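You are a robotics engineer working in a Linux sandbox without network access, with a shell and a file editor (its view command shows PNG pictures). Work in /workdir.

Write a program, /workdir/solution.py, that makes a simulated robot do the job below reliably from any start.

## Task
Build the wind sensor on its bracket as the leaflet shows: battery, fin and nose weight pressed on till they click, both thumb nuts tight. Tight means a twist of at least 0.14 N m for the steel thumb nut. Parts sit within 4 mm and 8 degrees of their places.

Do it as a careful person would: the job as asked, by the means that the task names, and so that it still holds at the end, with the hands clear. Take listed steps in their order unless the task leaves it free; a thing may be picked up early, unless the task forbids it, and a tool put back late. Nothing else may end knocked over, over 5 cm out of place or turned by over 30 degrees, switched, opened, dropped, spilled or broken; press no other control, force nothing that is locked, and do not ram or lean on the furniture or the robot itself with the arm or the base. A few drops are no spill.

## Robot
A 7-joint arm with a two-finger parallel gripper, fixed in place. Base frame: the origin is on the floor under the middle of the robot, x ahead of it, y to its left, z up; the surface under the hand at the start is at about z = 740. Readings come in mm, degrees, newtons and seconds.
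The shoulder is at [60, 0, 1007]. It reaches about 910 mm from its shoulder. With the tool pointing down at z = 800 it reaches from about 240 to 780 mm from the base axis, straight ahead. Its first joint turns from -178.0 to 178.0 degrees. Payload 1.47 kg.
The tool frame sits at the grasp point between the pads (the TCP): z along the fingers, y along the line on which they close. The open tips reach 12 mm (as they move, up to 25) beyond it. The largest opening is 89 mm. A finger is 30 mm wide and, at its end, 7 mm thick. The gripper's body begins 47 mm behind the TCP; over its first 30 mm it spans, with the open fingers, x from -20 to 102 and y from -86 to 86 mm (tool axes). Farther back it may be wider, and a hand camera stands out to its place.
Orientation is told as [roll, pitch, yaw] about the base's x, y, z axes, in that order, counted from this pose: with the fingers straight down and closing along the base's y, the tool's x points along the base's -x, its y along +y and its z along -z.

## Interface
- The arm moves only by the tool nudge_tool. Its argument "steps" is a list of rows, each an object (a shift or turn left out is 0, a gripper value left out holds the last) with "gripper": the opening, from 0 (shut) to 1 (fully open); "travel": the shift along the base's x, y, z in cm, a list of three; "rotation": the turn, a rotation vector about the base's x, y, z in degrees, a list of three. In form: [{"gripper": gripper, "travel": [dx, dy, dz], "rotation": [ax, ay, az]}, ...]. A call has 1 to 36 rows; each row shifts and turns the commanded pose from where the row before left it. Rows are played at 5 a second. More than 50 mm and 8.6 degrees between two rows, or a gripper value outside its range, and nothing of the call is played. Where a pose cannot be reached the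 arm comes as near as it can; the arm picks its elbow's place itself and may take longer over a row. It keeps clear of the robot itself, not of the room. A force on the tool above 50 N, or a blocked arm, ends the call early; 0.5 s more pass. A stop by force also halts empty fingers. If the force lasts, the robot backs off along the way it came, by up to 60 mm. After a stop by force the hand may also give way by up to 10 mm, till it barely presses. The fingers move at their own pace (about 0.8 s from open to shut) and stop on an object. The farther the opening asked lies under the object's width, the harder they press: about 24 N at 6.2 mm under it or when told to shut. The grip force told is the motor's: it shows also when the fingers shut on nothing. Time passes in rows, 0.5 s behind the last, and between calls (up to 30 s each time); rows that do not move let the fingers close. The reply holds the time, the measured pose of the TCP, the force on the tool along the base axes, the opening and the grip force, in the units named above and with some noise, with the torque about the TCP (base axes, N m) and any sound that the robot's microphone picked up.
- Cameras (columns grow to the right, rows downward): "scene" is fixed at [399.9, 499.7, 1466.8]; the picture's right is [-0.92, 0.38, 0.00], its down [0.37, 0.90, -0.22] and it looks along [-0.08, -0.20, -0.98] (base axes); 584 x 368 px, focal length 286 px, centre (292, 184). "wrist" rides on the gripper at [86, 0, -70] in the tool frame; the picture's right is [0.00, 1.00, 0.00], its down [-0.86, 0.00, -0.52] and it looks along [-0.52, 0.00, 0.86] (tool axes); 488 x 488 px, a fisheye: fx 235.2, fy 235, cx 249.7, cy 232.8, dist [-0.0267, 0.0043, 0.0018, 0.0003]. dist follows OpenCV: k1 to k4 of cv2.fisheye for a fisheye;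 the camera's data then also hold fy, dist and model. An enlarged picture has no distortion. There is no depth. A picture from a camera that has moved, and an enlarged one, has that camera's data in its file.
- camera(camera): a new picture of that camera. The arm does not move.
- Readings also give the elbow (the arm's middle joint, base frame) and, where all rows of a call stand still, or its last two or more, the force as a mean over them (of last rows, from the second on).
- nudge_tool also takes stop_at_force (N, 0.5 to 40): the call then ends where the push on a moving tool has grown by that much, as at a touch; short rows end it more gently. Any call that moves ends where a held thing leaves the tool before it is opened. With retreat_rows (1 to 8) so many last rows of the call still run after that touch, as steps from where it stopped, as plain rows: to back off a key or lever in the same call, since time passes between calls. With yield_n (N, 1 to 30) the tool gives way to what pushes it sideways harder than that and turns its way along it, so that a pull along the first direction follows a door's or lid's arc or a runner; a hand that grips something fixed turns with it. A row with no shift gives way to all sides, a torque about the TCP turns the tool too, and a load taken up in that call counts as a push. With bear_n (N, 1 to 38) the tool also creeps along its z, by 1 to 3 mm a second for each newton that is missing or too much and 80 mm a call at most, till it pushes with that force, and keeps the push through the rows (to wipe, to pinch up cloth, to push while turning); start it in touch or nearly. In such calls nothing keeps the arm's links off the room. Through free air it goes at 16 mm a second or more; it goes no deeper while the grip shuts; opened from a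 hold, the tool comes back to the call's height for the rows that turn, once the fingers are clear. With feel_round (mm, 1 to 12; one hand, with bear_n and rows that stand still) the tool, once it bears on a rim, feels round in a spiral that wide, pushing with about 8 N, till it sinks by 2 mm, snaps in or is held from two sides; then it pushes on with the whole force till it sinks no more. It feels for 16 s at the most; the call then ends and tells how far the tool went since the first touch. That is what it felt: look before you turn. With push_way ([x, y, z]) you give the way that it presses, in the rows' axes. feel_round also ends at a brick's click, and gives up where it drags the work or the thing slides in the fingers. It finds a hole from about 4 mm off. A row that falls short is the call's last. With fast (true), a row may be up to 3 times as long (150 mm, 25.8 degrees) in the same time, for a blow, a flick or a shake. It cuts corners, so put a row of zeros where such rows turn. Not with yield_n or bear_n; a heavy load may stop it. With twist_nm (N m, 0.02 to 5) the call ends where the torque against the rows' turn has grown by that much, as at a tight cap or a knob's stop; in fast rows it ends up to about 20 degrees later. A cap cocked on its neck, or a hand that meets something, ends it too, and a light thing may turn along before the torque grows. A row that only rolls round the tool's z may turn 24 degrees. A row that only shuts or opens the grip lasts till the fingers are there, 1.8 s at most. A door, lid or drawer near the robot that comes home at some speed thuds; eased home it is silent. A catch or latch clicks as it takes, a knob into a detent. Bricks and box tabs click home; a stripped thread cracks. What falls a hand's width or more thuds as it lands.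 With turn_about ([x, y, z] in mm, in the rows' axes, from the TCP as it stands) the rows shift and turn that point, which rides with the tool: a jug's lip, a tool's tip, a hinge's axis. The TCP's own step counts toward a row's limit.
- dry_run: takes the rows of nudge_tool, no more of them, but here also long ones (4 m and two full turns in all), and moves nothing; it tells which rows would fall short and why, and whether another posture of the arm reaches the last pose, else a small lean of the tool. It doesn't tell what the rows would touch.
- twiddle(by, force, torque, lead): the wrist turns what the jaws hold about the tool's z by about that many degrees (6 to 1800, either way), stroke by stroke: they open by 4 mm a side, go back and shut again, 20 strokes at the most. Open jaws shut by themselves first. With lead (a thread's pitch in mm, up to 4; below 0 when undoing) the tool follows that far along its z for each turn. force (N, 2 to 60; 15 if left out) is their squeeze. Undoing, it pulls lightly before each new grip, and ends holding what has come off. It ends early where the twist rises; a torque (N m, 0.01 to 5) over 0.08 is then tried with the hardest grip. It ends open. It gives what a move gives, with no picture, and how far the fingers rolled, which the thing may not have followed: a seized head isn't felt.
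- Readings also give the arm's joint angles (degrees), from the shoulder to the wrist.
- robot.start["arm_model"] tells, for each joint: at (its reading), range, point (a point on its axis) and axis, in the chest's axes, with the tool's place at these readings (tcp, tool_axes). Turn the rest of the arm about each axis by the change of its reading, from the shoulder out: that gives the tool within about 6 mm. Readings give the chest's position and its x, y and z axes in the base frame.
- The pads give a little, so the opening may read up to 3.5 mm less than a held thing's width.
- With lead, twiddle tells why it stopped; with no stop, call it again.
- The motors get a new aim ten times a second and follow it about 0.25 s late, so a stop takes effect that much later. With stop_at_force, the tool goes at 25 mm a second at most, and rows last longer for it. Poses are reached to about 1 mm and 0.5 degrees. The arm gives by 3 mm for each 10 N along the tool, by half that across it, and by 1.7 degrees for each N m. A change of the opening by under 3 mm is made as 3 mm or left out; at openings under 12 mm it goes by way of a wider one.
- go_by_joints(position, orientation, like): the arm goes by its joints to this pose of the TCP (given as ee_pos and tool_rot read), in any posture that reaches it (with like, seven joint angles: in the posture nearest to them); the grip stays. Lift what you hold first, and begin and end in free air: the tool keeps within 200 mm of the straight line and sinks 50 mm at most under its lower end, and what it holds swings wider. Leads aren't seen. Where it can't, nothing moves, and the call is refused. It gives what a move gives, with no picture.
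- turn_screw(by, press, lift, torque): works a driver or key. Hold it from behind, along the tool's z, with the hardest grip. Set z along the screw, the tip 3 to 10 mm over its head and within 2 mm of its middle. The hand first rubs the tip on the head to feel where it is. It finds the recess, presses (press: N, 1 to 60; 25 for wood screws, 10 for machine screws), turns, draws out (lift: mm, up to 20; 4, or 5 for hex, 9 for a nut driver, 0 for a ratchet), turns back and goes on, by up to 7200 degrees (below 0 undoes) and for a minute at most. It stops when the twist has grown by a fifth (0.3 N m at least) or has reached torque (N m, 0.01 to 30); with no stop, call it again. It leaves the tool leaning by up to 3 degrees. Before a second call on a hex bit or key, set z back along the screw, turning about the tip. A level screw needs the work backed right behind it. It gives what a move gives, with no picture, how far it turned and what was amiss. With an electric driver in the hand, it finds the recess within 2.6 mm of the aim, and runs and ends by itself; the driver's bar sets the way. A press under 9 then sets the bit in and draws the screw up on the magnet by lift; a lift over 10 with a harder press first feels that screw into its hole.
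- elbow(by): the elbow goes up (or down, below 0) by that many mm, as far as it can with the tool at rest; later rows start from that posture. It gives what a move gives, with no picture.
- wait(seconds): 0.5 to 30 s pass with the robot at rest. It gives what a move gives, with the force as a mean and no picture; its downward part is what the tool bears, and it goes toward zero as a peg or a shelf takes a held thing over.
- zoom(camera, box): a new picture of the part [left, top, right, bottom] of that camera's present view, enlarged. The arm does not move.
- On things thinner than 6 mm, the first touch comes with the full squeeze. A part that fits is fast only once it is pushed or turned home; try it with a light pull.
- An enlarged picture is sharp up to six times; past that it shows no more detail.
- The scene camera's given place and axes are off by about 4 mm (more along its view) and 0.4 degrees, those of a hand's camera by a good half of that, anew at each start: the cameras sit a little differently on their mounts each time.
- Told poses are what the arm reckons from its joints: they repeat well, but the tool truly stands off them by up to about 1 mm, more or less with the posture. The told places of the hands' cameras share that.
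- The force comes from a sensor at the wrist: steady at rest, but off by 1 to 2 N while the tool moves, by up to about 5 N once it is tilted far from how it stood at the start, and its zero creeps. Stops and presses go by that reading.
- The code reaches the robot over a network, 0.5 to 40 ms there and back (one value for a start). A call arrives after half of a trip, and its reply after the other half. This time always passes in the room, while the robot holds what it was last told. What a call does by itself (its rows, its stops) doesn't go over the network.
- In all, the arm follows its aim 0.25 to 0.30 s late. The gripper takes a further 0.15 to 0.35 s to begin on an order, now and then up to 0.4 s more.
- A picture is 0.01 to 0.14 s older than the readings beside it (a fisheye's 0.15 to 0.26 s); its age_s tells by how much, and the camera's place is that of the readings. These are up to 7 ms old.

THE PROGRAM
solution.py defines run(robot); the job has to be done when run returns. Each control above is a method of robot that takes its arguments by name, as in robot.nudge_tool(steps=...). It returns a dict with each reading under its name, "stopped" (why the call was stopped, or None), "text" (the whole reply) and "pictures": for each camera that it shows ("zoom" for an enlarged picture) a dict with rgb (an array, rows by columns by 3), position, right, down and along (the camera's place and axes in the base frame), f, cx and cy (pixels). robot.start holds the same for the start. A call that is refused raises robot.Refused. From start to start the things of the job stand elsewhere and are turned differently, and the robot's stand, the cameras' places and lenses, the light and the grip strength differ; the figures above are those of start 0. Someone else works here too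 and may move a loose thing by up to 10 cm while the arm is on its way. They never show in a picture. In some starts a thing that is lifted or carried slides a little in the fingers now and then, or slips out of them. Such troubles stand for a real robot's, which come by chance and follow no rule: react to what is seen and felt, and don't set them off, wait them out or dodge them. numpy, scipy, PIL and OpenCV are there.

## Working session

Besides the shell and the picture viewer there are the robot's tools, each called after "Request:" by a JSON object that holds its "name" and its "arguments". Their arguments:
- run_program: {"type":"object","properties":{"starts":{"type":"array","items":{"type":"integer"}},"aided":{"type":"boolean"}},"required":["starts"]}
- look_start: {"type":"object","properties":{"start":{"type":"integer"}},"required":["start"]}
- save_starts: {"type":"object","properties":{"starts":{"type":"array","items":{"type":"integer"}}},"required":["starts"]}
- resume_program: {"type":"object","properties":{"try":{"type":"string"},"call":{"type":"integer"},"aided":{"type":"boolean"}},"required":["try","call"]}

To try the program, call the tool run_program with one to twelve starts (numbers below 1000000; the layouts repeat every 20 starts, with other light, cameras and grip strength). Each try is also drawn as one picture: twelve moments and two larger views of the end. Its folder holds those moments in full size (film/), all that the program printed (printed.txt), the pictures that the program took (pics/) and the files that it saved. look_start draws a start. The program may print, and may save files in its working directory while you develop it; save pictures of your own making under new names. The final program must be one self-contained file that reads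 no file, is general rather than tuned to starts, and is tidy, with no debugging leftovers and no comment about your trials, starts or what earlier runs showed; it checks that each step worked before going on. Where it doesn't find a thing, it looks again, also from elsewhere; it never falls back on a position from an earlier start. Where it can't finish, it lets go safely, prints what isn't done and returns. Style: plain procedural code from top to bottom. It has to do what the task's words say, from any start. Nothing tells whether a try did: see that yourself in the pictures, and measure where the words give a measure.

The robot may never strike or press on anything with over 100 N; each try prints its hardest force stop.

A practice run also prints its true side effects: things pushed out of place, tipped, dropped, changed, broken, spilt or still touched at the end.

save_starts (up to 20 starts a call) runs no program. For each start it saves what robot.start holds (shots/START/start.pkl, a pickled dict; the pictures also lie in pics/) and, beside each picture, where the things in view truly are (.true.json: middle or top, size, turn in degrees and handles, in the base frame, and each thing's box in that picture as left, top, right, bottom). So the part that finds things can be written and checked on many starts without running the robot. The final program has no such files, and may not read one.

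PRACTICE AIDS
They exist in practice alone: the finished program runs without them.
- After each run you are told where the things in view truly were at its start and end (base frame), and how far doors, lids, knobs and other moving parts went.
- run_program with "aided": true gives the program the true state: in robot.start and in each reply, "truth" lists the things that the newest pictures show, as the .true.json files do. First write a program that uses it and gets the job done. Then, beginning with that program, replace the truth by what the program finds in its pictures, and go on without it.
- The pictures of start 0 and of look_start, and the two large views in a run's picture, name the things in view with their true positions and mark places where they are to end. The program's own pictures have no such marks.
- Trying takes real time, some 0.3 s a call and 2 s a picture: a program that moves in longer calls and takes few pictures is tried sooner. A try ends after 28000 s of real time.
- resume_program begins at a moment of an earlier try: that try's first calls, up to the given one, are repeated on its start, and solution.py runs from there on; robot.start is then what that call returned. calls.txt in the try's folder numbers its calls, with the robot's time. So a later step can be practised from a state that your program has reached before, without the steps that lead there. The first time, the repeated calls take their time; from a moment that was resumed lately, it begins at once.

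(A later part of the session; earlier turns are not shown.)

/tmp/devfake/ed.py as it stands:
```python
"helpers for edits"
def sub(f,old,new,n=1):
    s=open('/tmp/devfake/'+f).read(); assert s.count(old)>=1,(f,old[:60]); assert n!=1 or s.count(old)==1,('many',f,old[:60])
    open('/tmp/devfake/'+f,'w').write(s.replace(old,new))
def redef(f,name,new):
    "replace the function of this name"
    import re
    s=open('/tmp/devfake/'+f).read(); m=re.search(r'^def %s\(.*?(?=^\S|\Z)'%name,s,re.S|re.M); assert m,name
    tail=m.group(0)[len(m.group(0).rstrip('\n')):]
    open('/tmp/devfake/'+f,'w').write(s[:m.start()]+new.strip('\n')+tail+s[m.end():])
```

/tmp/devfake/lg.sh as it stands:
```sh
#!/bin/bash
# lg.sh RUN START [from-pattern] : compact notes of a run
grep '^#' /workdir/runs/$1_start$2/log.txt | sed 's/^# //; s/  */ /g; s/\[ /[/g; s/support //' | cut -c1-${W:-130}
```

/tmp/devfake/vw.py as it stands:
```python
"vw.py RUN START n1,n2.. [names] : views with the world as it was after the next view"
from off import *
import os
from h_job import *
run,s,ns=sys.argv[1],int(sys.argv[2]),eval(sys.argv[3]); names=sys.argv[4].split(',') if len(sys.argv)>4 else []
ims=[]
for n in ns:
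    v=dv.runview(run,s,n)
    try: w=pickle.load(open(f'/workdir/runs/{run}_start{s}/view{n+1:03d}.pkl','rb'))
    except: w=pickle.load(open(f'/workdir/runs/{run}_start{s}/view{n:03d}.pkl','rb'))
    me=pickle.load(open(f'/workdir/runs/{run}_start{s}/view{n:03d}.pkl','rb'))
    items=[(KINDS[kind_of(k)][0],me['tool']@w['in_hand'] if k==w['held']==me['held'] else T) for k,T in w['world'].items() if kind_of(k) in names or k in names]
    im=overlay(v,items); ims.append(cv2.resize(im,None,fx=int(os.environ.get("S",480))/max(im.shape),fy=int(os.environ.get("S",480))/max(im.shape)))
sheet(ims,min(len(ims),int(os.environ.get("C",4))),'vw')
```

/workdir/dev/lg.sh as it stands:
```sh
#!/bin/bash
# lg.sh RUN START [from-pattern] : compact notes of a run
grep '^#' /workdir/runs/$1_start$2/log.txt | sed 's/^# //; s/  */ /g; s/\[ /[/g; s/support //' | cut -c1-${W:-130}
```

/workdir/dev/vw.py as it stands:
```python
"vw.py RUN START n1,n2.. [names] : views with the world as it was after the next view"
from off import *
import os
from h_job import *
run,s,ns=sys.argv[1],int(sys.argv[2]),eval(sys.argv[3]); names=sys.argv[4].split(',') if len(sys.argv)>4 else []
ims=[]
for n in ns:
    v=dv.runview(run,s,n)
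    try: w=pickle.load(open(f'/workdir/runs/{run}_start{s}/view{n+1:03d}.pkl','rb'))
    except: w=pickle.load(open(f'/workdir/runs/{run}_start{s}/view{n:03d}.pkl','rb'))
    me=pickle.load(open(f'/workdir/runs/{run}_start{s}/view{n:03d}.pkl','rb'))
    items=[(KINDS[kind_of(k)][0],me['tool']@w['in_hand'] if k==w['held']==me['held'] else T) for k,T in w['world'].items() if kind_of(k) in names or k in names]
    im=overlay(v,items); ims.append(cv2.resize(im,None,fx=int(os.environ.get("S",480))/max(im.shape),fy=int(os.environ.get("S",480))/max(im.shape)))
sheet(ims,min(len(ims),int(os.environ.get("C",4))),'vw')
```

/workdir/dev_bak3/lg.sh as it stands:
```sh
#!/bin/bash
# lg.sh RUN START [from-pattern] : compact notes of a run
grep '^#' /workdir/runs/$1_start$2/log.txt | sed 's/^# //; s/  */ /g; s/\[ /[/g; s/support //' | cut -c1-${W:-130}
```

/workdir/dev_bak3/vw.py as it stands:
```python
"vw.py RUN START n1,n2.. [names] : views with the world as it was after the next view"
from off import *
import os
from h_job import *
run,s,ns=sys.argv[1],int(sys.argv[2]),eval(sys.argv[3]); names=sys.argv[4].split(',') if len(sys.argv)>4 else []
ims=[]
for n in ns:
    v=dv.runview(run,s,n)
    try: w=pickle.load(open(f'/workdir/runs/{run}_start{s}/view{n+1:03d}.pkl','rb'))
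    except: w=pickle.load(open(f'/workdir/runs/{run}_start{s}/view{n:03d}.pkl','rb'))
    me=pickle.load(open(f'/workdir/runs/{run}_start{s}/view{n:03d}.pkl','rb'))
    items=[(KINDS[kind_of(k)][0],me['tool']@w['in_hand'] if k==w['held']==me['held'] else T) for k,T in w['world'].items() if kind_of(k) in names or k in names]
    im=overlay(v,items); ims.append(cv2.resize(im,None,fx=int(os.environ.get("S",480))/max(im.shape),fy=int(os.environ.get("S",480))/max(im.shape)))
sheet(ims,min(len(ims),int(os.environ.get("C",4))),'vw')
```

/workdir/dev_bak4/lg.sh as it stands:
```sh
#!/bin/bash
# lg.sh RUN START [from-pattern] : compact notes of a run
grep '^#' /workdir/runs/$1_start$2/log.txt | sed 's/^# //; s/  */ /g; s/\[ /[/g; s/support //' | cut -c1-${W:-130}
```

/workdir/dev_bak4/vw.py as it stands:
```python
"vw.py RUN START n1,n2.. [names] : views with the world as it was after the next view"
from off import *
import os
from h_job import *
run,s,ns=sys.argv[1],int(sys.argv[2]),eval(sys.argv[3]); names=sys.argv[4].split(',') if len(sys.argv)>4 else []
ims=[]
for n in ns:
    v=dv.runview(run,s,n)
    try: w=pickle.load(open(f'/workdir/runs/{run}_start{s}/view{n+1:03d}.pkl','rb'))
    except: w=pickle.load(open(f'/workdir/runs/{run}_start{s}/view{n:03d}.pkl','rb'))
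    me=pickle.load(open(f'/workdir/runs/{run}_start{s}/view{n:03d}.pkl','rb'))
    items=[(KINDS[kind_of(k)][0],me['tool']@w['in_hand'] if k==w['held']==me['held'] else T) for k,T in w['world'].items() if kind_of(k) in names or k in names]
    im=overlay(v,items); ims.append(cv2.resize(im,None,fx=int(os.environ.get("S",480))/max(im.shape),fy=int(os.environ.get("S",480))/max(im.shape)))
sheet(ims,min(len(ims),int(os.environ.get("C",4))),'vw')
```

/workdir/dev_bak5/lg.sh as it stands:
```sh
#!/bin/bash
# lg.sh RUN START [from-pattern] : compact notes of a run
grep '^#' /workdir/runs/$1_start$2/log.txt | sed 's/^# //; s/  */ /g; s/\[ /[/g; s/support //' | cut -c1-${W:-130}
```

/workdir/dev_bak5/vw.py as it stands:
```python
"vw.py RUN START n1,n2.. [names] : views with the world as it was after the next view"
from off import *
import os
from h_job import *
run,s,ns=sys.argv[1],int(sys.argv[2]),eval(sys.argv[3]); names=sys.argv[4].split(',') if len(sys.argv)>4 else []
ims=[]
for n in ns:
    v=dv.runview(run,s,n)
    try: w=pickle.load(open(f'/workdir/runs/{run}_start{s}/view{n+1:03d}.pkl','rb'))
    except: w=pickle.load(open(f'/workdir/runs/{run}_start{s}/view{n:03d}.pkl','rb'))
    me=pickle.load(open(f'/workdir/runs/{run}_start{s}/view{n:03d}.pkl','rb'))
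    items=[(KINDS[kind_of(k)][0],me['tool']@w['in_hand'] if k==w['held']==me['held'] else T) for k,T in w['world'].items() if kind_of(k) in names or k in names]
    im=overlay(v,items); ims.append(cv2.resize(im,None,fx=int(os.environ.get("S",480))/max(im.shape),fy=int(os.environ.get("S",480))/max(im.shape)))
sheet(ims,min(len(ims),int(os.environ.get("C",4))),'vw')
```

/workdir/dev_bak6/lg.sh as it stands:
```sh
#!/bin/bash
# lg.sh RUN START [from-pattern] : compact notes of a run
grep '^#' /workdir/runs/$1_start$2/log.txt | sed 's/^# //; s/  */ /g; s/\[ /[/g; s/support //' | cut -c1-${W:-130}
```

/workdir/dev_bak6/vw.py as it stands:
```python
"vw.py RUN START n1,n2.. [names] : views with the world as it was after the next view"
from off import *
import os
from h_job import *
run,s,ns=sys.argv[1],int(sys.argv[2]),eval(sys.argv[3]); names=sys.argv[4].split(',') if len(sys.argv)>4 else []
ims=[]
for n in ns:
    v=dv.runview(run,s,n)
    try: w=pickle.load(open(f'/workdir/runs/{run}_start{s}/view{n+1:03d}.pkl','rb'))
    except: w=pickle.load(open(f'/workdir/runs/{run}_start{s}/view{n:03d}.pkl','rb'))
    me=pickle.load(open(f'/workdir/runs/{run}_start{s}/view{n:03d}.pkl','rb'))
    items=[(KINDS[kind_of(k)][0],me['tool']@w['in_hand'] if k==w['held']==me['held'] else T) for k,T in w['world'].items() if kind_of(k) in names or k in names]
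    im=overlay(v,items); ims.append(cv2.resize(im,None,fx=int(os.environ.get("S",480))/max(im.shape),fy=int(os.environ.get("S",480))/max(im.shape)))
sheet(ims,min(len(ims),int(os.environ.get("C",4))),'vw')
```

View /workdir/runs/045_start105/film.png

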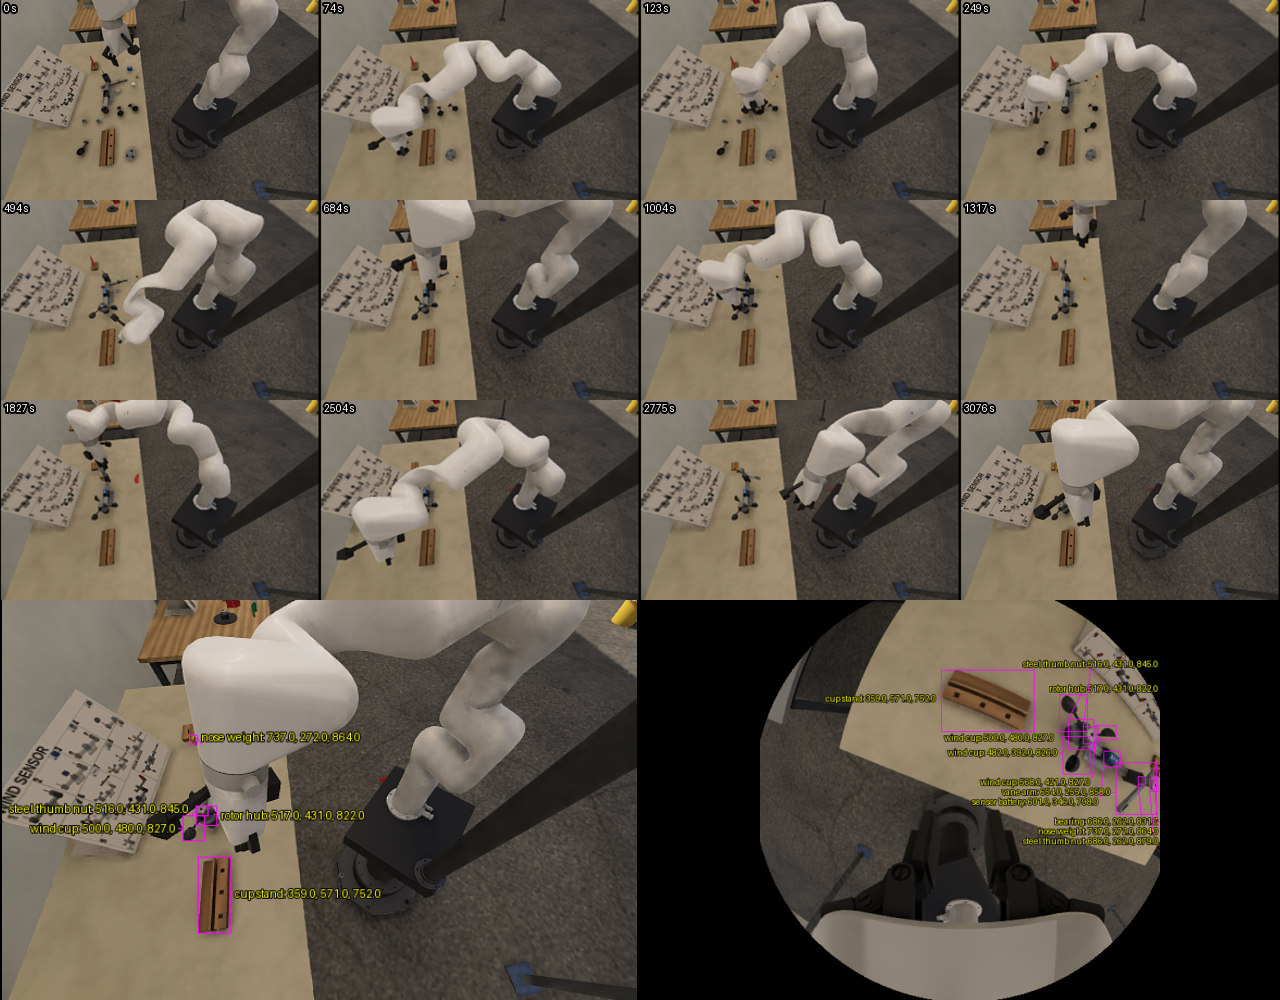

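```bash
cd /workdir/dev; W=170 ./lg.sh 045 108 | grep -v '^identify' | sed -n '/CHAOS vane/,/sits vane/p'; grep -h '^# review' ../runs/04[0-9]_start*/log.txt | awk '{k=$3; print k, substr($NF,1,4)}' | sort | awk '{a[$1]=a[$1]" "$2} END{for(k in a) print k, a[k]}' | cut -c1-600
```

```text
CHAOS vane over height 187
TROUBLE chaos
measure bracket 126 [0.18 -0.22 0.14 0. 0. -0. ] 0.78 169
measure vane 127 [-0.21 -1.14 0.08 -0.07 0.29 1.17] 0.26 427
measure bracket 129 [0.02 0.19 0.06 0. 0. -0. ] 0.58 164
measure vane 130 [-0.89 2.35 0.05 0.5 1.63 -3.36] 0.29 375
review vane 128 [1.66 1.56 30.6 -5.67 13.38 0.32] 0.3961879
TROUBLE not to be seen: vane
measure bracket 196 [-0.08 0.14 0.03 0. 0. -0. ] 0.74 158
measure vane 197 [1.44 -2.05 0.82 -0.01 -3.99 0.64] 0.37 428
measure bracket 199 [0.04 -0.05 -0.06 0. 0. -0. ] 0.65 146
measure vane 200 [1.85 3. 0.29 0.12 -2.76 -0.82] 0.49 389
review vane 198 [1.49 3.48 1.15 8.91 0.6 -0.69] 0.39884374
TROUBLE not to be seen: vane
measure bracket 269 [-0.13 -0.12 -0.11 0. 0. -0. ] 0.86 163
measure vane 270 [0.31 -0.86 -0.41 -3.07 1.58 151.37] 0.88 427
measure bracket 272 [-0.09 0.05 -0.21 0. 0. -0. ] 0.99 178
measure vane 273 [0.46 -0.38 -0.18 -0.5 -0.42 0.1 ] 0.80 440
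review vane 271 [-0.84 0.12 0.47 0.43 2.53 -0.51] 0.8074759
sits vane [0.68 -0.5 0.47] 2.571204254197703
battery  0.48 0.57 0.58 0.64 0.67 0.69 0.69 0.70 0.70 0.71 0.72 0.80
vane  0.39 0.39 0.80
nut  0.30 0.31 0.97 0.98 1.0
nose  0.43 0.43 0.44
hub  0.18 0.20 0.25 0.26 0.92 0.94
bearing  0.44 0.45 0.47 0.47 0.48 0.48 0.49 0.52 0.53 0.57 0.72 0.72 0.73 0.74 0.75 0.76 0.76 0.80 0.80 0.82 0.82 0.82 0.84 0.85 0.99 1.0 1.0 1.0
cup  0.25 0.26 0.27 0.29 0.31 0.33 0.36 0.36 0.86 0.89 0.89 0.89 0.90 0.90 0.90 0.90 0.91 0.91 0.92 0.92 0.92 0.92 0.92 0.92 0.92 0.92 0.92 0.92 0.93 0.93 0.93 0.93 0.94 0.94 0.94 0.94 0.94 0.94 0.94 0.94 0.94 0.94 0.94 0.94 0.94 0.95 0.95 0.95 0.95 0.95 0.95 0.95 0.95 0.95 0.95 0.95 0.95 0.96 0.96 0.96 0.96 0.96 0.96 0.97 0.97 0.97 0.98 0.98
fin  0.22 0.27 0.30 0.32 0.33 0.34 0.35 0.36 0.36
```

```bash
cd /workdir/dev; cat c_fit.py; sed -n 1,400p b_models.py | grep -n -A12 'def sample\|def lowest\|def make_model' | head -60; grep -n -A10 'def sample' *.py | head -14
```

```text
from b_models import *
# ---------------------------------------------------------------- fitting models to pictures

def project(view, points):
    """Pixel places of points of the base frame."""
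    p = (np.asarray(points, float) - view.pose[:3, 3]) @ view.pose[:3, :3]
    if view.fisheye is None:
        return view.middle + view.f * p[..., :2] / p[..., 2:].clip(min=1.0)
    r = norm(p[..., :2]) + 1e-9
    a = np.arctan2(r, p[..., 2])
    bent = a * (1 + sum(k * a ** (2 * i + 2) for i, k in enumerate(view.fisheye)))
    return view.middle + view.f * p[..., :2] * (bent / r)[..., None]


def inside(view, pixels, margin=2.0):
    rows, columns = view.rgb.shape[:2]
    return ((pixels > margin) & (pixels < np.array([columns, rows]) - 1 - margin)).all(-1)


def sample(image, pixels):
    flat = pixels.reshape(-1, 2).astype(np.float32)
    padded = np.zeros((-(-len(flat) // 512) * 512 + 512, 2), np.float32)
    padded[:len(flat)] = flat
    values = cv2.remap(image, padded.reshape(-1, 512, 2), None, cv2.INTER_LINEAR, borderMode=cv2.BORDER_REPLICATE)
    return values.reshape(len(padded), -1)[:len(flat)].reshape(*pixels.shape[:-1], -1)


def make_view(picture):
    """A picture with its camera; blockers are the (solids, pose) of the hand as it stood."""
    told = np.eye(4)
    told[:3, :3] = Rotation.from_matrix(np.c_[picture["right"], picture["down"], picture["along"]]).as_matrix()
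    told[:3, 3] = picture["position"]
    rgb = np.asarray(picture["rgb"], np.float32)
    tone = np.sqrt(cv2.GaussianBlur(rgb, (0, 0), 0.8) + 6)
    grain = np.percentile(abs(rgb - cv2.GaussianBlur(rgb, (0, 0), 2)), 40) / 0.52
    return SimpleNamespace(rgb=rgb, tone=tone, grain=grain, told=told,
                           pose=told, f=picture["f"], middle=np.array([picture["cx"], picture["cy"]]) - 0.5,
                           fisheye=picture["dist"] if picture.get("model") == "fisheye" else None,
                           blockers=[])


def seen(view, points, others=()):
    """Which points of the base frame are in the picture and not behind the hand or the others."""
    eye = view.pose[:3, 3]
    ok = inside(view, project(view, points)) & ((points - eye) @ view.pose[:3, 2] > 10)
    for solids, T in list(others) + view.blockers:
        back = inverse(T)
        ok[ok] = ~hidden_by(solids, apply(back, points[ok]), apply(back, eye), slack=-0.3)
    return ok


def visible_edges(model, T, view, others=()):
    """The edges that show of a model at T and of its riders, which are pairs of a model and its place on this one."""
    eye = apply(inverse(T), view.pose[:3, 3])
    edges = np.vstack(model.edges + [silhouette(s, eye) for s in model.rounds])
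    edges = edges[~hidden_by(model.solids, edges[:, :3], eye)]
    edges = edges[norm(np.cross(edges[:, 3:], unit(eye - edges[:, :3]))) > 0.15]
    edges = edges[seen(view, apply(T, edges[:, :3]), [*others, *((m.solids, T @ place) for m, place in model.riders)])]
    return np.vstack([edges] + [moved_edge(place, visible_edges(m, T @ place, view, [*others, (model.solids, T)]))
                                for m, place in model.riders])


def edge_normals(view, T, edges):
    """Pixel places, unit normals and pixels per mm of model edges."""
    points = apply(T, edges[:, :3])
    pixels = project(view, points)
    tangent = unit(project(view, apply(T, edges[:, :3] + 0.2 * edges[:, 3:])) - pixels)
    away = points - view.pose[:3, 3]
    scale = view.f / (away @ view.pose[:3, 2] if view.fisheye is None else norm(away))
    return pixels, tangent @ [[0, 1], [-1, 0]], scale


def edge_matches(model, T, view, reach, others=()):
    """For each visible edge point, the three strongest steps of colour across it within reach."""
    edges = visible_edges(model, T, view, others)
    if len(edges) < 4:
        return None
    pixels, normal, scale = edge_normals(view, T, edges)
    half = int(max(3, reach * np.median(scale))) + 2
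    across = np.arange(-half, half + 1.0)
    spots = pixels[:, None] + across[:, None] * normal[:, None]
    side = (normal @ [[0, 1], [-1, 0]])[:, None] * np.clip(0.5 * np.median(scale), 0.7, 2.5)
    profile = sum(sample(view.tone, spots + k * side) for k in (-1, -0.5, 0, 0.5, 1)) / 5
    slope = norm(profile[:, 2:] - profile[:, :-2]) * inside(view, spots[:, 1:-1], 1)
    noise = np.maximum(0.12, 0.8 * view.grain / profile[:, 2:-2].mean(-1))
    a, b, c = slope[:, :-2], slope[:, 1:-1], slope[:, 2:]
    peaks = np.where((b >= a) & (b > c), (b - noise).clip(min=0) / (b + 0.35), 0)
    place = across[2:-2] + (0.5 * (a - c) / (a - 2 * b + c - 1e-6)).clip(-0.5, 0.5)
    best = np.argsort(-peaks, 1)[:, :3]
    return SimpleNamespace(view=view, points=edges[:, :3], normal=normal, scale=scale,
                           targets=(pixels * normal).sum(1)[:, None] + np.take_along_axis(place, best, 1),
                           strength=np.take_along_axis(peaks, best, 1))


def edge_errors(match, T, camera=None):
    """Distances in mm from the model's edge points to their candidate steps."""
    view = match.view if camera is None else SimpleNamespace(**{**vars(match.view), "pose": camera})
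    across = (project(view, apply(T, match.points)) * match.normal).sum(1)
    return (match.targets - across[:, None]) / match.scale[:, None]


def settle(errors, strength, spread, start, width):
    """Robust least squares: errors(v) gives candidates' errors, spread is each parameter's prior."""
    v, free = start.copy(), np.flatnonzero(spread > 0)
    base = errors(start)
    slopes = np.stack([(base - errors(start + 0.01 * np.eye(len(v))[i]))[:, 0] / 0.01 for i in free], 1)
    rows = np.arange(len(base))
    for narrow in (1.0, 1.0, 0.8, 0.6, 0.5, 0.5):
        error = base - (slopes @ (v - start)[free])[:, None]
        weight = strength / (1 + (error / (width * narrow)) ** 2) ** 2
        pick = weight.argmax(1)
        error, weight = error[rows, pick], weight[rows, pick] / (0.25 + 0.5 * width) ** 2
        normal = (slopes * weight[:, None]).T @ slopes + np.diag(spread[free] ** -2.0)
        v[free] += np.linalg.solve(normal, slopes.T @ (weight * error) - v[free] / spread[free] ** 2)
    return v


def fit(model, guess, views, spread, reach=3.0, others=(), about=np.eye(4), squeezed=None, axle=None):
    """The pose near the guess at which the model's edges lie on the pictures' edges.

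    spread tells how far each shift and turn may be off, in the axes of the frame about, which rides
    on the model. A thing squeezed by a tool at some pose gives a little between its fingers; one on
    an axle is expected upright at that point. Also tells the share of the visible edge points that
    found support, and their number.
    """
    expected = (guess if axle is None else upright(axle, yaw_of(guess))) @ about

    def placed(u):
        return nudged(expected, u[:6]) @ inverse(about)

    def drawn(u):
        if squeezed is None:
            return placed(u)
        return squeezed @ np.diag([1, 0.96 + u[6] / 100, 1, 1]) @ inverse(squeezed) @ placed(u)

    spread, v = np.r_[spread, squeezed is not None], np.r_[offset(expected, guess @ about), 0]
    for width in (reach, reach * 0.6, max(0.8, reach * 0.3), 0.7, 0.5):
        matches = [m for m in (edge_matches(model, drawn(v), view, 1.5 * width, others) for view in views) if m]
        if not matches:
            return SimpleNamespace(pose=guess, support=0.0, count=0)
        strength = np.vstack([m.strength for m in matches])
        errors = lambda u: np.vstack([edge_errors(m, drawn(u)) for m in matches])
        v = settle(errors, strength, spread, v, width)
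    blur = np.concatenate([np.maximum(0.45, 0.8 / m.scale) for m in matches])[:, None]
    support = ((abs(errors(v)) < blur) * (strength / 0.3).clip(max=1)).max(1)
    return SimpleNamespace(pose=placed(v), support=support.mean(), count=len(support))


def slide(model, T, view, reach, others, ways):
    """Tries all shifts of a pose along two ways, within reach; gives the best score of its edges and that pose."""
    edges = visible_edges(model, T, view, others)
    if len(edges) < 12:
        return 0.0, T
    edges = edges[::1 + len(edges) // 160]
    pixels, normal, scale = edge_normals(view, T, edges)
    slopes = np.stack([project(view, apply(T, edges[:, :3]) + way) - pixels for way in ways], -1)
    steps = np.arange(-reach, reach + 0.1, 1.25)
    shifts = np.array(list(itertools.product(steps, steps)))
    spots, across = pixels + (slopes @ shifts.T).transpose(2, 0, 1), normal * np.maximum(scale, 1.3)[:, None]
    step = norm(sample(view.tone, spots + across) - sample(view.tone, spots - across))
    score = (step / (step + 0.8)).mean(1)
    return score.max(), shift(*shifts[score.argmax()] @ ways) @ T


def distinct(model, poses, most):
    """The first few of these poses that differ from each other."""
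    kept = []
    for T in poses:
        if len(kept) < most and all(norm(apply(T, model.skin) - apply(other, model.skin)).max() > 4 for other in kept):
            kept.append(T)
    return kept


def search(model, guesses, views, spread, reach, others=(), ways=np.eye(3)[:2], **options):
    """Like fit, but from many rough guesses, each of which may be off by reach."""
    slid = sorted((slide(model, T, views[0], reach, others, ways) for T in guesses), key=lambda pair: -pair[0])
    fits = [fit(model, T, views, spread, 2.5, others, **options) for T in distinct(model, [T for _, T in slid], 4)]
    return max(fits, key=lambda found: found.support)


def calibrate(model, guess, views):
    """How the camera sits on its mount, and the pose of a fixed thing seen from several sides."""
    spread, v = np.array([3, 3, 3, 0.4, 0.4, 0.4, 5, 5, 0.02, 0, 0, 2]), np.zeros(12)
    poses = [slide(model, guess, view, 12.5, (), np.eye(3)[:2])[1] for view in views]
    for reach, width in ((1.5, 8), (4.5, 3), (3, 2), (2, 1.2), (1.2, 0.8), (0.9, 0.6), (0.75, 0.5)):
        matches = [m for m in (edge_matches(model, T, view, reach) for T, view in zip(poses, views)) if m]
        errors = lambda u: np.vstack([edge_errors(m, nudged(guess, u[6:]), nudged(m.view.told, u[:6])) for m in matches])
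        v = settle(errors, np.vstack([m.strength for m in matches]), spread, v, width)
        poses = [nudged(guess, v[6:])] * len(views)
        for view in views:
            view.pose = nudged(view.told, v[:6])
    return nudged(np.eye(4), v[:6]), poses[0]
24:def lowest(model, T):
25-    return apply(T, model.skin)[:, 2].min()
26-
27-
28-def may_lie(model, *turns):
29-    """Adds the ways in which a part can come to lie when it falls, the least turned first."""
30-    model.rests += [shift(z=-lowest(model, T)) @ T for T in turns]
31-
32-
33-def frame_of(x, y, hole_x, hole_y, z0, z1, at=0.0):
34-    """Four walls round a rectangular hole."""
35-    return [box(at - x, at + x, -y, -hole_y, z0, z1), box(at - x, at + x, hole_y, y, z0, z1),
36-            box(at - x, at - hole_x, -y, y, z0, z1), box(at + hole_x, at + x, -y, y, z0, z1)]
c_fit.py:20:def sample(image, pixels):
c_fit.py-21-    flat = pixels.reshape(-1, 2).astype(np.float32)
c_fit.py-22-    padded = np.zeros((-(-len(flat) // 512) * 512 + 512, 2), np.float32)
c_fit.py-23-    padded[:len(flat)] = flat
c_fit.py-24-    values = cv2.remap(image, padded.reshape(-1, 512, 2), None, cv2.INTER_LINEAR, borderMode=cv2.BORDER_REPLICATE)
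c_fit.py-25-    return values.reshape(len(padded), -1)[:len(flat)].reshape(*pixels.shape[:-1], -1)
c_fit.py-26-
c_fit.py-27-
c_fit.py-28-def make_view(picture):
c_fit.py-29-    """A picture with its camera; blockers are the (solids, pose) of the hand as it stood."""
c_fit.py-30-    told = np.eye(4)
```

```bash
cd /workdir/dev; grep -H -A1 '^# review \(bearing\|battery\|nut\)' ../runs/04[0-9]_start*/log.txt | grep review | awk '{ $1=substr($1,9,14); print }' | cut -c1-130 | awk '$NF>0.66'; S=330 C=4 python3 vw.py 045 108 '[127,130,197,200,270,273]' 'vane'
```

```text
040_start20/lo review battery 41 [ 0.81 0.17 -5.09 -3.04 0.15 -0.06] 0.70307887
040_start20/lo review battery 45 [ -1.48 -0.31 -10.48 1.15 0.31 -0.21] 0.67433316
040_start20/lo review bearing 1 77 [-0.02 -0.35 0.12 -0.75 0.04 -0. ] 1.0
040_start21/lo review bearing 1 67 [-0.17 -0.33 -3.64 -0.45 0.43 -0. ] 0.7369414
040_start21/lo review bearing 1 72 [ -0.75 0.27 3.07 -10.68 -9.87 -0.07] 0.72302604
040_start21/lo review bearing 1 77 [ 1.59 0.73 3.1 -11.01 -11.51 0.05] 0.7672009
040_start21/lo review bearing 1 82 [ 0.54 0.3 -4.42 1.11 -0.23 0. ] 0.72549266
040_start21/lo review bearing 1 87 [-2.67 -0.51 -0.3 -9.95 -1.9 0.16] 0.7415752
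040_start21/lo review bearing 1 92 [ 0.06 -0.03 -3.54 -0.8 0.24 -0. ] 0.7672934
040_start21/lo review bearing 1 97 [ 0.38 0.19 -6.6 0.51 0.01 0. ] 0.75780666
040_start22/lo review bearing 1 56 [ 0.4 0.12 0.35 -0.18 0.1 -0. ] 1.0
040_start27/lo review nut 1 172 [-0.46 -0.37 0.58 -0.5 0.15 -0. ] 0.9799197
040_start28/lo review bearing 1 66 [-0.09 0.45 -3.76 1.06 0.36 0. ] 0.82176375
040_start28/lo review bearing 1 71 [ 0.15 0.38 1.4 -10.88 0.56 -0.05] 0.8479058
040_start28/lo review bearing 1 76 [ 1.38 0.8 1.7 -9.82 -3.47 0.29] 0.80478877
040_start28/lo review bearing 1 81 [ 0.73 1.01 2.37 -10.91 1.22 -0.1 ] 0.85406107
040_start28/lo review bearing 1 86 [ -0.01 -3.62 2.56 -12.74 13.75 -0.1 ] 0.8215486
040_start28/lo review bearing 1 91 [ 0.52 1.97 3.78 -10.17 1.07 -0.1 ] 0.8273457
040_start28/lo review bearing 1 96 [ -0.64 3.21 8.8 -11.63 -0.31 0.02] 0.8090329
040_start31/lo review battery 49 [ -1.04 1.65 -1.06 -10.71 9.94 3.5 ] 0.71079767
040_start31/lo review battery 54 [-0.57 0.23 -4.21 -1.99 1.57 -0.16] 0.6957965
040_start31/lo review battery 59 [ -1.1 1.66 -1.55 -10.86 9.52 3.25] 0.69438124
040_start31/lo review battery 64 [-1.59 0.32 -9.62 2.25 1.44 -1.05] 0.802029
040_start31/lo review battery 68 [ -0.93 1.51 -1.3 -10.79 9.54 3.31] 0.7218875
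040_start31/lo review battery 73 [ -1.11 1.45 -1.52 -10.83 9.83 3.55] 0.70797986
040_start37/lo review nut 1 154 [-0.21 -0.27 5.16 -0.01 0.57 -0.01] 0.98021656
044_start110/l review nut 2 156 [-0.16 -0.07 0.36 -0.48 0.2 -0.01] 1.0
045_start111/l review bearing 2 88 [-0.17 -0.18 0.22 0.13 0.44 -0. ] 1.0
045_start140/l review bearing 2 99 [ 0.85 -0.15 1.1 0.71 -0.24 -0.02] 0.992
```

View /workdir/pics/vw.png

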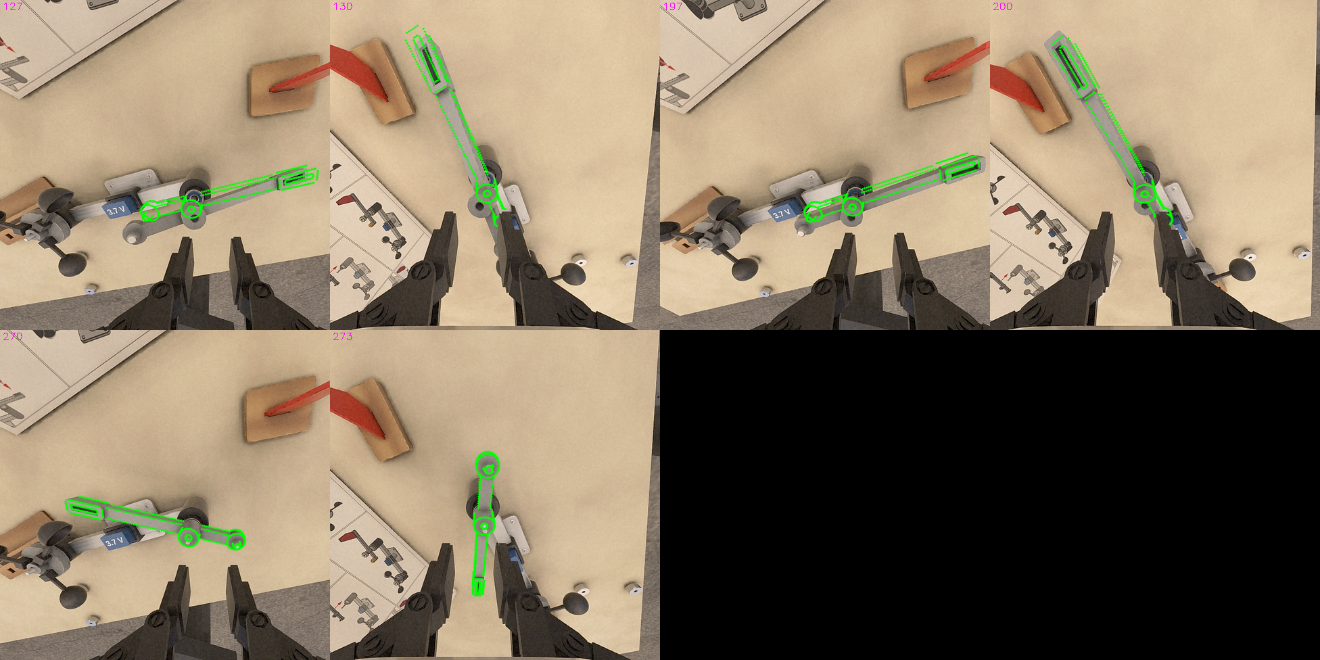

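```bash
cd /workdir/dev; cat t23.py t25.py t5.py dv.py ed.py | cut -c1-220; grep -n 'camera {' ../runs/045_start140/log.txt | cut -c1-100 | tail -12; W=170 ./lg.sh 045 140 | grep -v '^pick_out' | sed -n 128,156p
```

```text
"all examine cases of some runs, offline"
from t5 import *
import re
TN={'cup':'wind cup','vane':'vane arm','fin':'tail fin','bearing':'bearing','hub':'rotor hub','nose':'nose weight','battery':'sensor battery','nut':'steel thumb nut'}
ims=[]
for run,s in eval(sys.argv[1]):
    table_map(setw(run,s,0)); done=[]
    for l in open(f'/workdir/runs/{run}_start{s}/log.txt'):
        m=re.match(r'# (?:tumbled|identify) (\D+(?: [123])?) (\d+) \[(.*?)\]',l)
        if not m: continue
        name,n,spot=m[1],int(m[2]),np.array(m[3].split(),float); k=kind_of(name)
        if len(sys.argv)>2 and k not in sys.argv[2].split(','): continue
        if sum(kk==k and norm(spot-p)<25 for kk,p in done)>=1: continue
        done.append((k,spot))
        vs=[v for v in [setw(run,s,n+i) for i in (2,1,0)][::-1] if v.fisheye is None]
        for nm in list(world):
            if kind_of(nm)==k and norm(apply(world[nm].pose,world[nm].model.skin.mean(0))-spot)<.1: del world[nm]
        tr=[t for v in vs for t in v.rec['truth'] or [] if t['name']==TN[k] and norm((np.array(t['centre'])-spot)[:2])<45]
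        f_find.say=lambda *a:out.append(a); out=[]; t=time.time()
        T=identify(k,spot,vs)
        print(s,name,n,'%ds'%(time.time()-t),'TRUTH',tr and (tr[0]['centre'],tr[0]['tilt']),'|',out[0][-1][:24],'..',out[0][-1][-5*len(KINDS[k][0].rests):],'|',*([] if T is None else [*out[1][1:3],apply(T,KINDS[k][0].ski
        if T is not None and (not tr or float(out[1][1])<.87): ims.append(cv2.resize(overlay(vs[0],[(KINDS[k][0],T)]),(300,300)))
if ims: sheet(ims,5,'vw')
from st import *
from t5 import setw
state('040',27,'11'); table_map(setw('040',27,0)); vs=[setw('040',27,n) for n in (223,222,221)][::-1]
spot=apply(world['fin'].pose,FIN.skin.mean(0)); del world['fin']
T=identify('fin',spot,vs); world['fin']=SimpleNamespace(model=FIN,pose=T,base=None)
t=time.time(); print(plan_aside('fin'),time.time()-t)
t=time.time(); p=best_drag('fin'); print(p and (p[0][:3,3],lean_of(p[0]),p[1]),time.time()-t,reach_of(middle_of('fin')))
del world['fin stand']
for r in (760,800,830,860,880):
  for k,rest in (('fin',FIN.rests[2]),('cup 1',CUP.rests[1])):
    world.pop('fin',0); world.pop('cup 1',0); m=KINDS[kind_of(k)][0]
    world[k]=SimpleNamespace(model=m,pose=upright((60+r,0,740),40)@shift(*-apply(rest,m.skin.mean(0))*[1,1,0])@rest,base=None)
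    t=time.time(); a=plan_aside(k); t1=time.time(); p=best_drag(k); print(r,k,a and round(a.cost),'%.0fs'%(t1-t),p and (p[0][:3,3],round(lean_of(p[0])),p[1]),'%.0fs'%(time.time()-t1))
from off import *
import h_job,g_plan,f_find,e_hand,d_arm
from h_job import *
for m in (h_job,g_plan,f_find,e_hand,d_arm): m.say=print
def setw(run,s,n):
    v=dv.runview(run,s,n); world.clear()
    for k,T in v.rec['world'].items(): world[k]=SimpleNamespace(model=LEAFLET if k=='leaflet' else KINDS[kind_of(k)][0],pose=T,base=None)
    return v
learn_arm(SimpleNamespace(start=pickle.load(open('/workdir/shots/13/start.pkl','rb'))))
if __name__=='__main__':
  for n in (100,102,104):
    v=setw('034',13,n)
    print([ (t['tilt'],t['yaw'],t['centre'],t['foot_top_z']) for t in v.rec['truth'] if 'vane' in t['name']])
    T0=world['vane'].pose
    for p in range(0,8):
        g=T0@shift(z=14)@turn(y=p)@shift(z=-14)
        f=fit(VANE,g,[v],LOOSE,3,others_than('vane'))
        print(n,p,offset(T0,f.pose),'%.2f'%f.support,f.count)
import sys; sys.path.insert(0,'/workdir/dev')
from d_arm import *
import tri,glob,pickle
np.set_printoptions(suppress=True,precision=2,linewidth=170)
def views(run,mount=np.eye(4)):
    out={}
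    for f in sorted(glob.glob(f'/workdir/runs/{run}*/pics/*zoom.json')):
        n=int(f.split('/')[-1][:3]); out[n]=make_view(tri.load(run,n)); out[n].n=n; out[n].pose=out[n].told@mount
    return out
def overlay(view,items,gamma=.7,up=1,others=()):
    im=(255*(view.rgb/255)**gamma).astype(np.uint8); im=cv2.resize(im,None,fx=up,fy=up,interpolation=cv2.INTER_CUBIC)
    for m,T in items:
        e=visible_edges(m,T,view,others)
        for u in project(view,apply(T,e[:,:3])): cv2.circle(im,tuple((((u+.5)*up-.5)*16).astype(int)),14,(0,255,0),-1,cv2.LINE_AA,4)
    cv2.putText(im,str(getattr(view,'n','')),(3,14),0,.5,(255,0,255))
    return im
def ortho(view,T,xr,yr,s,gamma=.6,grid=5):
    X,Y=np.meshgrid(np.arange(*xr,1/s),np.arange(yr[1],yr[0],-1/s))
    im=sample(view.rgb,project(view,apply(T,np.stack([X,Y,0*X],-1))))
    im=(255*(im/255)**gamma).astype(np.uint8); g=im.copy()
    for x in range(int(np.ceil(xr[0]/grid))*grid,int(xr[1])+1,grid):
        u=int(round((x-xr[0])*s)); cv2.line(g,(u,0),(u,9999),(0,255,0) if x==0 else (255,255,0))
        if x%(2*grid)==0: cv2.putText(im,str(x),(u+1,10),0,.35,(255,0,255)); cv2.putText(g,str(x),(u+1,10),0,.35,(255,0,255))
    for y in range(int(np.ceil(yr[0]/grid))*grid,int(yr[1])+1,grid):
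        u=int(round((yr[1]-y)*s)); cv2.line(g,(0,u),(9999,u),(0,255,0) if y==0 else (255,255,0))
        if y%(2*grid)==0: cv2.putText(im,str(y),(0,u-1),0,.35,(255,0,255)); cv2.putText(g,str(y),(0,u-1),0,.35,(255,0,255))
    return cv2.addWeighted(im,.7,g,.3,0)
def sheet(ims,cols,name):
    h=max(i.shape[0] for i in ims); w=max(i.shape[1] for i in ims)
    W=np.zeros((h*(-(-len(ims)//cols)),w*cols,3),np.uint8)
    for k,i in enumerate(ims): W[k//cols*h:k//cols*h+i.shape[0],k%cols*w:k%cols*w+i.shape[1]]=i
    cv2.imwrite(f'/workdir/pics/{name}.png',W[...,::-1])
def per_edge(model,T,vs,width=.8):
    "offset (dx,dy,dz,grow) per edge curve"
    for k,e in enumerate(model.edges+model.rounds):
        rnd=k>=len(model.edges)
        m1=thing(model.solids,[] if rnd else [e],[e] if rnd else [])
        ms=[m for m in (edge_matches(m1,T,v,width*1.5) for v in vs) if m]
        if not ms: print(k,'unseen'); continue
        c=e.centre if rnd else e[:,:3].mean(0); ext=np.ones(3)*e.radius if rnd else np.maximum(abs(e[:,:3]-c).max(0),1e-3)
        P=[m.points.copy() for m in ms]
        def errors(u):
            o=[]
            for m,p in zip(ms,P):
                m.points=p+u[:3]+(p-c)/ext*u[3:]*(ext>.1)*(e.round_in if rnd else 1); o.append(edge_errors(m,T))
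            return np.vstack(o)
        st=np.vstack([m.strength for m in ms]); v=np.zeros(6)
        for w in (width,.5,.3): v=settle(errors,st,np.ones(6),v,w)
        er=errors(v); sup=((abs(er)<.3)*(st>.1)).max(1).mean()
        print(k,'round' if rnd else 'edge','c',c,'half',ext,'shift',v[:3],'grow',v[3:],'n',len(st),'sup %.2f'%sup)
def bundle(model,T,groups,spread,free_xy=True,widths=(1.,.6,.4,.3),names=None):
    "joint per-group pose and per-edge shift/grow"
    items=model.edges+model.rounds; ne=len(items); G=len(groups)
    v=np.zeros(6*G+6*ne); sp=np.r_[np.tile(spread,G),np.zeros(6*ne)]
    info=[]
    for k,e in enumerate(items):
        rnd=k>=len(model.edges)
        c=e.centre if rnd else (e[:,:3].max(0)+e[:,:3].min(0))/2; ext=e.round_in*e.radius if rnd else abs(e[:,:3]-c).max(0)
        circ=rnd or (abs(ext[0]-ext[1])<.1*ext[0] and norm(e[:,:2]-c[:2]).std()<.05*ext[0])
        info.append((c,ext,circ,rnd))
        s=sp[6*G+6*k:6*G+6*k+6]
        s[:2]=.5*free_xy; s[2]=0 if rnd else .7; s[3:]=(ext>.1)*.7
        if circ: s[4:]=0
    def de(k,p,u):
        c,ext,circ,rnd=info[k]; g=u[3:]*1 if not circ else np.ones(3)*u[3]
        return p+u[:3]+(p-c)/np.maximum(ext,1e-3)*g*(ext>.1)
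    for w in widths:
        M=[]
        for g,vs in enumerate(groups):
            Tg=nudged(T,v[6*g:6*g+6])
            for view in vs:
                eye=apply(inverse(Tg),view.pose[:3,3]); ed=[];ids=[];raw=[]
                for k,e in enumerate(items):
                    e=visible_edges(thing(model.solids,[] if info[k][3] else [e],[e] if info[k][3] else []),Tg,view)
                    raw.append(e[:,:3].copy()); e[:,:3]=de(k,e[:,:3],v[6*G+6*k:][:6]); ed.append(e); ids.append(np.full(len(e),k))
                ed=np.vstack(ed)
                if len(ed)<4: continue
                import c_fit; old=c_fit.visible_edges; c_fit.visible_edges=lambda *a:ed
                m=edge_matches(model,Tg,view,1.5*w); c_fit.visible_edges=old
                m.raw=np.vstack(raw); m.ids=np.concatenate(ids); m.g=g; M.append(m)
        C=np.array([i[0] for i in info]); E=np.array([i[1] for i in info]); circ=np.array([i[2] for i in info])
        def errors(u):
            U=u[6*G:].reshape(-1,6); Gr=np.where(circ[:,None],U[:,3:4],U[:,3:])*(E>.1)/np.maximum(E,1e-3); Ts=[nudged(T,u[6*g:6*g+6]) for g in range(G)]; o=[]
            for m in M:
                m.points=m.raw+U[m.ids,:3]+(m.raw-C[m.ids])*Gr[m.ids]; o.append(edge_errors(m,Ts[m.g]))
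            return np.vstack(o)
        st=np.vstack([m.strength for m in M]); v=settle(errors,st,sp,v,w)
    er=errors(v); ids=np.concatenate([m.ids for m in M]); sup=((abs(er)<.25)*(st>.1)).max(1)
    for g in range(G): print('group',groups[g][0].n,v[6*g:6*g+6])
    for k in range(ne):
        c,ext,circ,rnd=info[k]; u=v[6*G+6*k:][:6]
        if rnd: print(k,'round',items[k].lo[2],items[k].hi[2],'c',c+u[:3],'r %.2f'%(items[k].radius+u[3]),end=' ')
        elif circ: print(k,'circle c',c+u[:3],'r %.2f'%(norm(items[k][:,:2]-c[:2]).mean()+u[3]),'d',u[[0,1,2,3]],end=' ')
        else: print(k,'edge lo',c+u[:3]-ext-u[3:],'hi',c+u[:3]+ext+u[3:],'d',u,end=' ')
        print('n',(ids==k).sum(),'sup %.2f'%(sup[ids==k].mean() if (ids==k).any() else 0))
    return [nudged(T,v[6*g:6*g+6]) for g in range(G)]

def runview(run,start,n,mount=None):
    d=glob.glob(f'/workdir/runs/{run}_start{start}')[0]; v=pickle.load(open(d+'/view%03d.pkl'%n,'rb'))
    arm.pose=v['tool']; arm.opening=v['opening']; arm.mount=v['mount'] if mount is None else mount
    w=hand_view({**v['pic'],'rgb':cv2.imdecode(v['pic']['rgb'],1)}); w.n=n; w.rec=v; return w
"helpers for edits"
def sub(f,old,new,n=1):
    s=open('/workdir/dev/'+f).read(); assert s.count(old)>=1,(f,old[:60]); assert n!=1 or s.count(old)==1,('many',f,old[:60])
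    open('/workdir/dev/'+f,'w').write(s.replace(old,new))
def redef(f,name,new):
    "replace the function of this name"
    import re
    s=open('/workdir/dev/'+f).read(); m=re.search(r'^def %s\(.*?(?=^\S|\Z)'%name,s,re.S|re.M); assert m,name
    tail=m.group(0)[len(m.group(0).rstrip('\n')):]
    open('/workdir/dev/'+f,'w').write(s[:m.start()]+new.strip('\n')+tail+s[m.end():])
747:553 camera {'camera': 'wrist'} t None real 1280 None None None None None None None {'taken': ''}
771:575 camera {'camera': 'wrist'} t None real 1319 None None None None None None None {'taken': ''}
797:599 camera {'camera': 'wrist'} t None real 1364 None None None None None None None {'taken': ''}
883:664 camera {'camera': 'wrist'} t None real 1564 None None None None None None None {'taken': ''}
907:686 camera {'camera': 'wrist'} t None real 1601 None None None None None None None {'taken': ''}
931:708 camera {'camera': 'wrist'} t None real 1642 None None None None None None None {'taken': ''}
1242:958 camera {'camera': 'wrist'} t None real 2008 None None None None None None None {'taken': ''
1582:1228 camera {'camera': 'wrist'} t None real 2374 None None None None None None None {'taken': '
1611:1252 camera {'camera': 'wrist'} t None real 2423 None None None None None None None {'taken': '
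1640:1278 camera {'camera': 'wrist'} t None real 2471 None None None None None None None {'taken': '
1643:1281 camera {'camera': 'wrist'} t None real 2475 None None None None None None None {'taken': '
1747:1363 camera {'camera': 'scene'} t None real 2642 None None None None None None None {'taken': '
plan nut 2 0.21089759502913463 0.0 0 [0. 0. 0.]
measure nut 2 164 [-0.05 -0.21 0.04 0. 0. -0. ] 1.00 136
measure nut 2 165 [0.31 0.27 -0.29 0.65 -0.12 0.01] 0.99 126
measure nut 2 166 [-0.07 0.12 -0.11 0.26 -0.04 -0. ] 1.00 125
measure bracket 167 [-0.13 -0.51 0.01 0. 0. -0. ] 1.00 12
measure nut 2 168 [0.03 -0.03 0.03 -0.05 -0. 0. ] 1.00 125
felt [0.49 -0.29 6.98 0.11 -0.07 -0.07] [-0.3 -0.1 0.4]
twiddle None 1000.0 131.39999999999998 [-0.2, -0.12, 0.0]
twiddle None 900.0 129.60000000000002 [-0.17, -0.17, 0.01]
twiddle the twist at the wrist rose to the torque asked for 259.0 129.39999999999998 [-0.15, -0.14, 0.01]
measure nut 2 169 [0.22 -0.01 0.57 0.09 0.3 -0. ] 1.00 137
sits nut 2 [0.12 0.19 0.57] 0.30993556470009886
checkpoint 9 515
plan nut 1 0.5683523322035282 0.0 0 [0. 0. 0.]
measure nut 1 170 [-0.02 0.14 0.08 0. 0. -0. ] 1.00 136
measure nut 1 171 [0.03 -0.11 -0.06 0.72 -0.01 0.01] 0.97 124
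CHAOS nut 1 now height 50
TROUBLE chaos
identify nut 174 [606.73 558.13 752. ] 0.63 0.44 0.45 0.43 0.26 0.20 0.42 0.62 0.17 0.78 0.17 0.30 0.25 0.44 0.26 0.46 0.26
identified 0.78 221 [612.08 582.55 754.71] [-0.34 0.87 -0.35]
drag nut 1 [599.92 570.25 791.16] 152.0 [-69.28 -40. 0. ]
TROUBLE the nut 1 had to be dragged, and has to be found anew
identify nut 178 [278.32 201.67 752. ] 0.26 0.26 0.26 0.22 0.32 0.26 0.22 0.27 0.25 0.27 0.22 0.22 0.25 0.25 0.26 0.35 0.27
identify nut 181 [615.22 544.98 752. ] 0.40 0.43 0.38 0.38 0.46 0.39 0.37 0.29 0.38 0.46 0.46 0.47 0.19 0.38 0.23 0.43 0.36
identify nut 185 [623.55 534.01 752. ] 0.43 0.42 0.41 0.42 0.42 0.46 0.42 0.29 0.46 0.42 0.27 0.42 0.41 0.28 0.24 0.37 0.31
identify nut 188 [360.63 480.35 752. ] 0.17 0.21 0.21 0.16 0.19 0.21 0.25 0.22 0.16 0.21 0.21 0.21 0.23 0.18 0.34 0.40 0.42
identify nut 192 [345.19 364.89 752. ] 0.35 0.40 0.31 0.37 0.37 0.29 0.35 0.31 0.25 0.38 0.34 0.32 0.31 0.36 1.03 0.40 0.36
identified 1.03 408 [340.31 366.28 740.79] [0. 0. 1.]
plan nut 1 0.3269180000617887 0.0 0 [0. 0. 0.]
```

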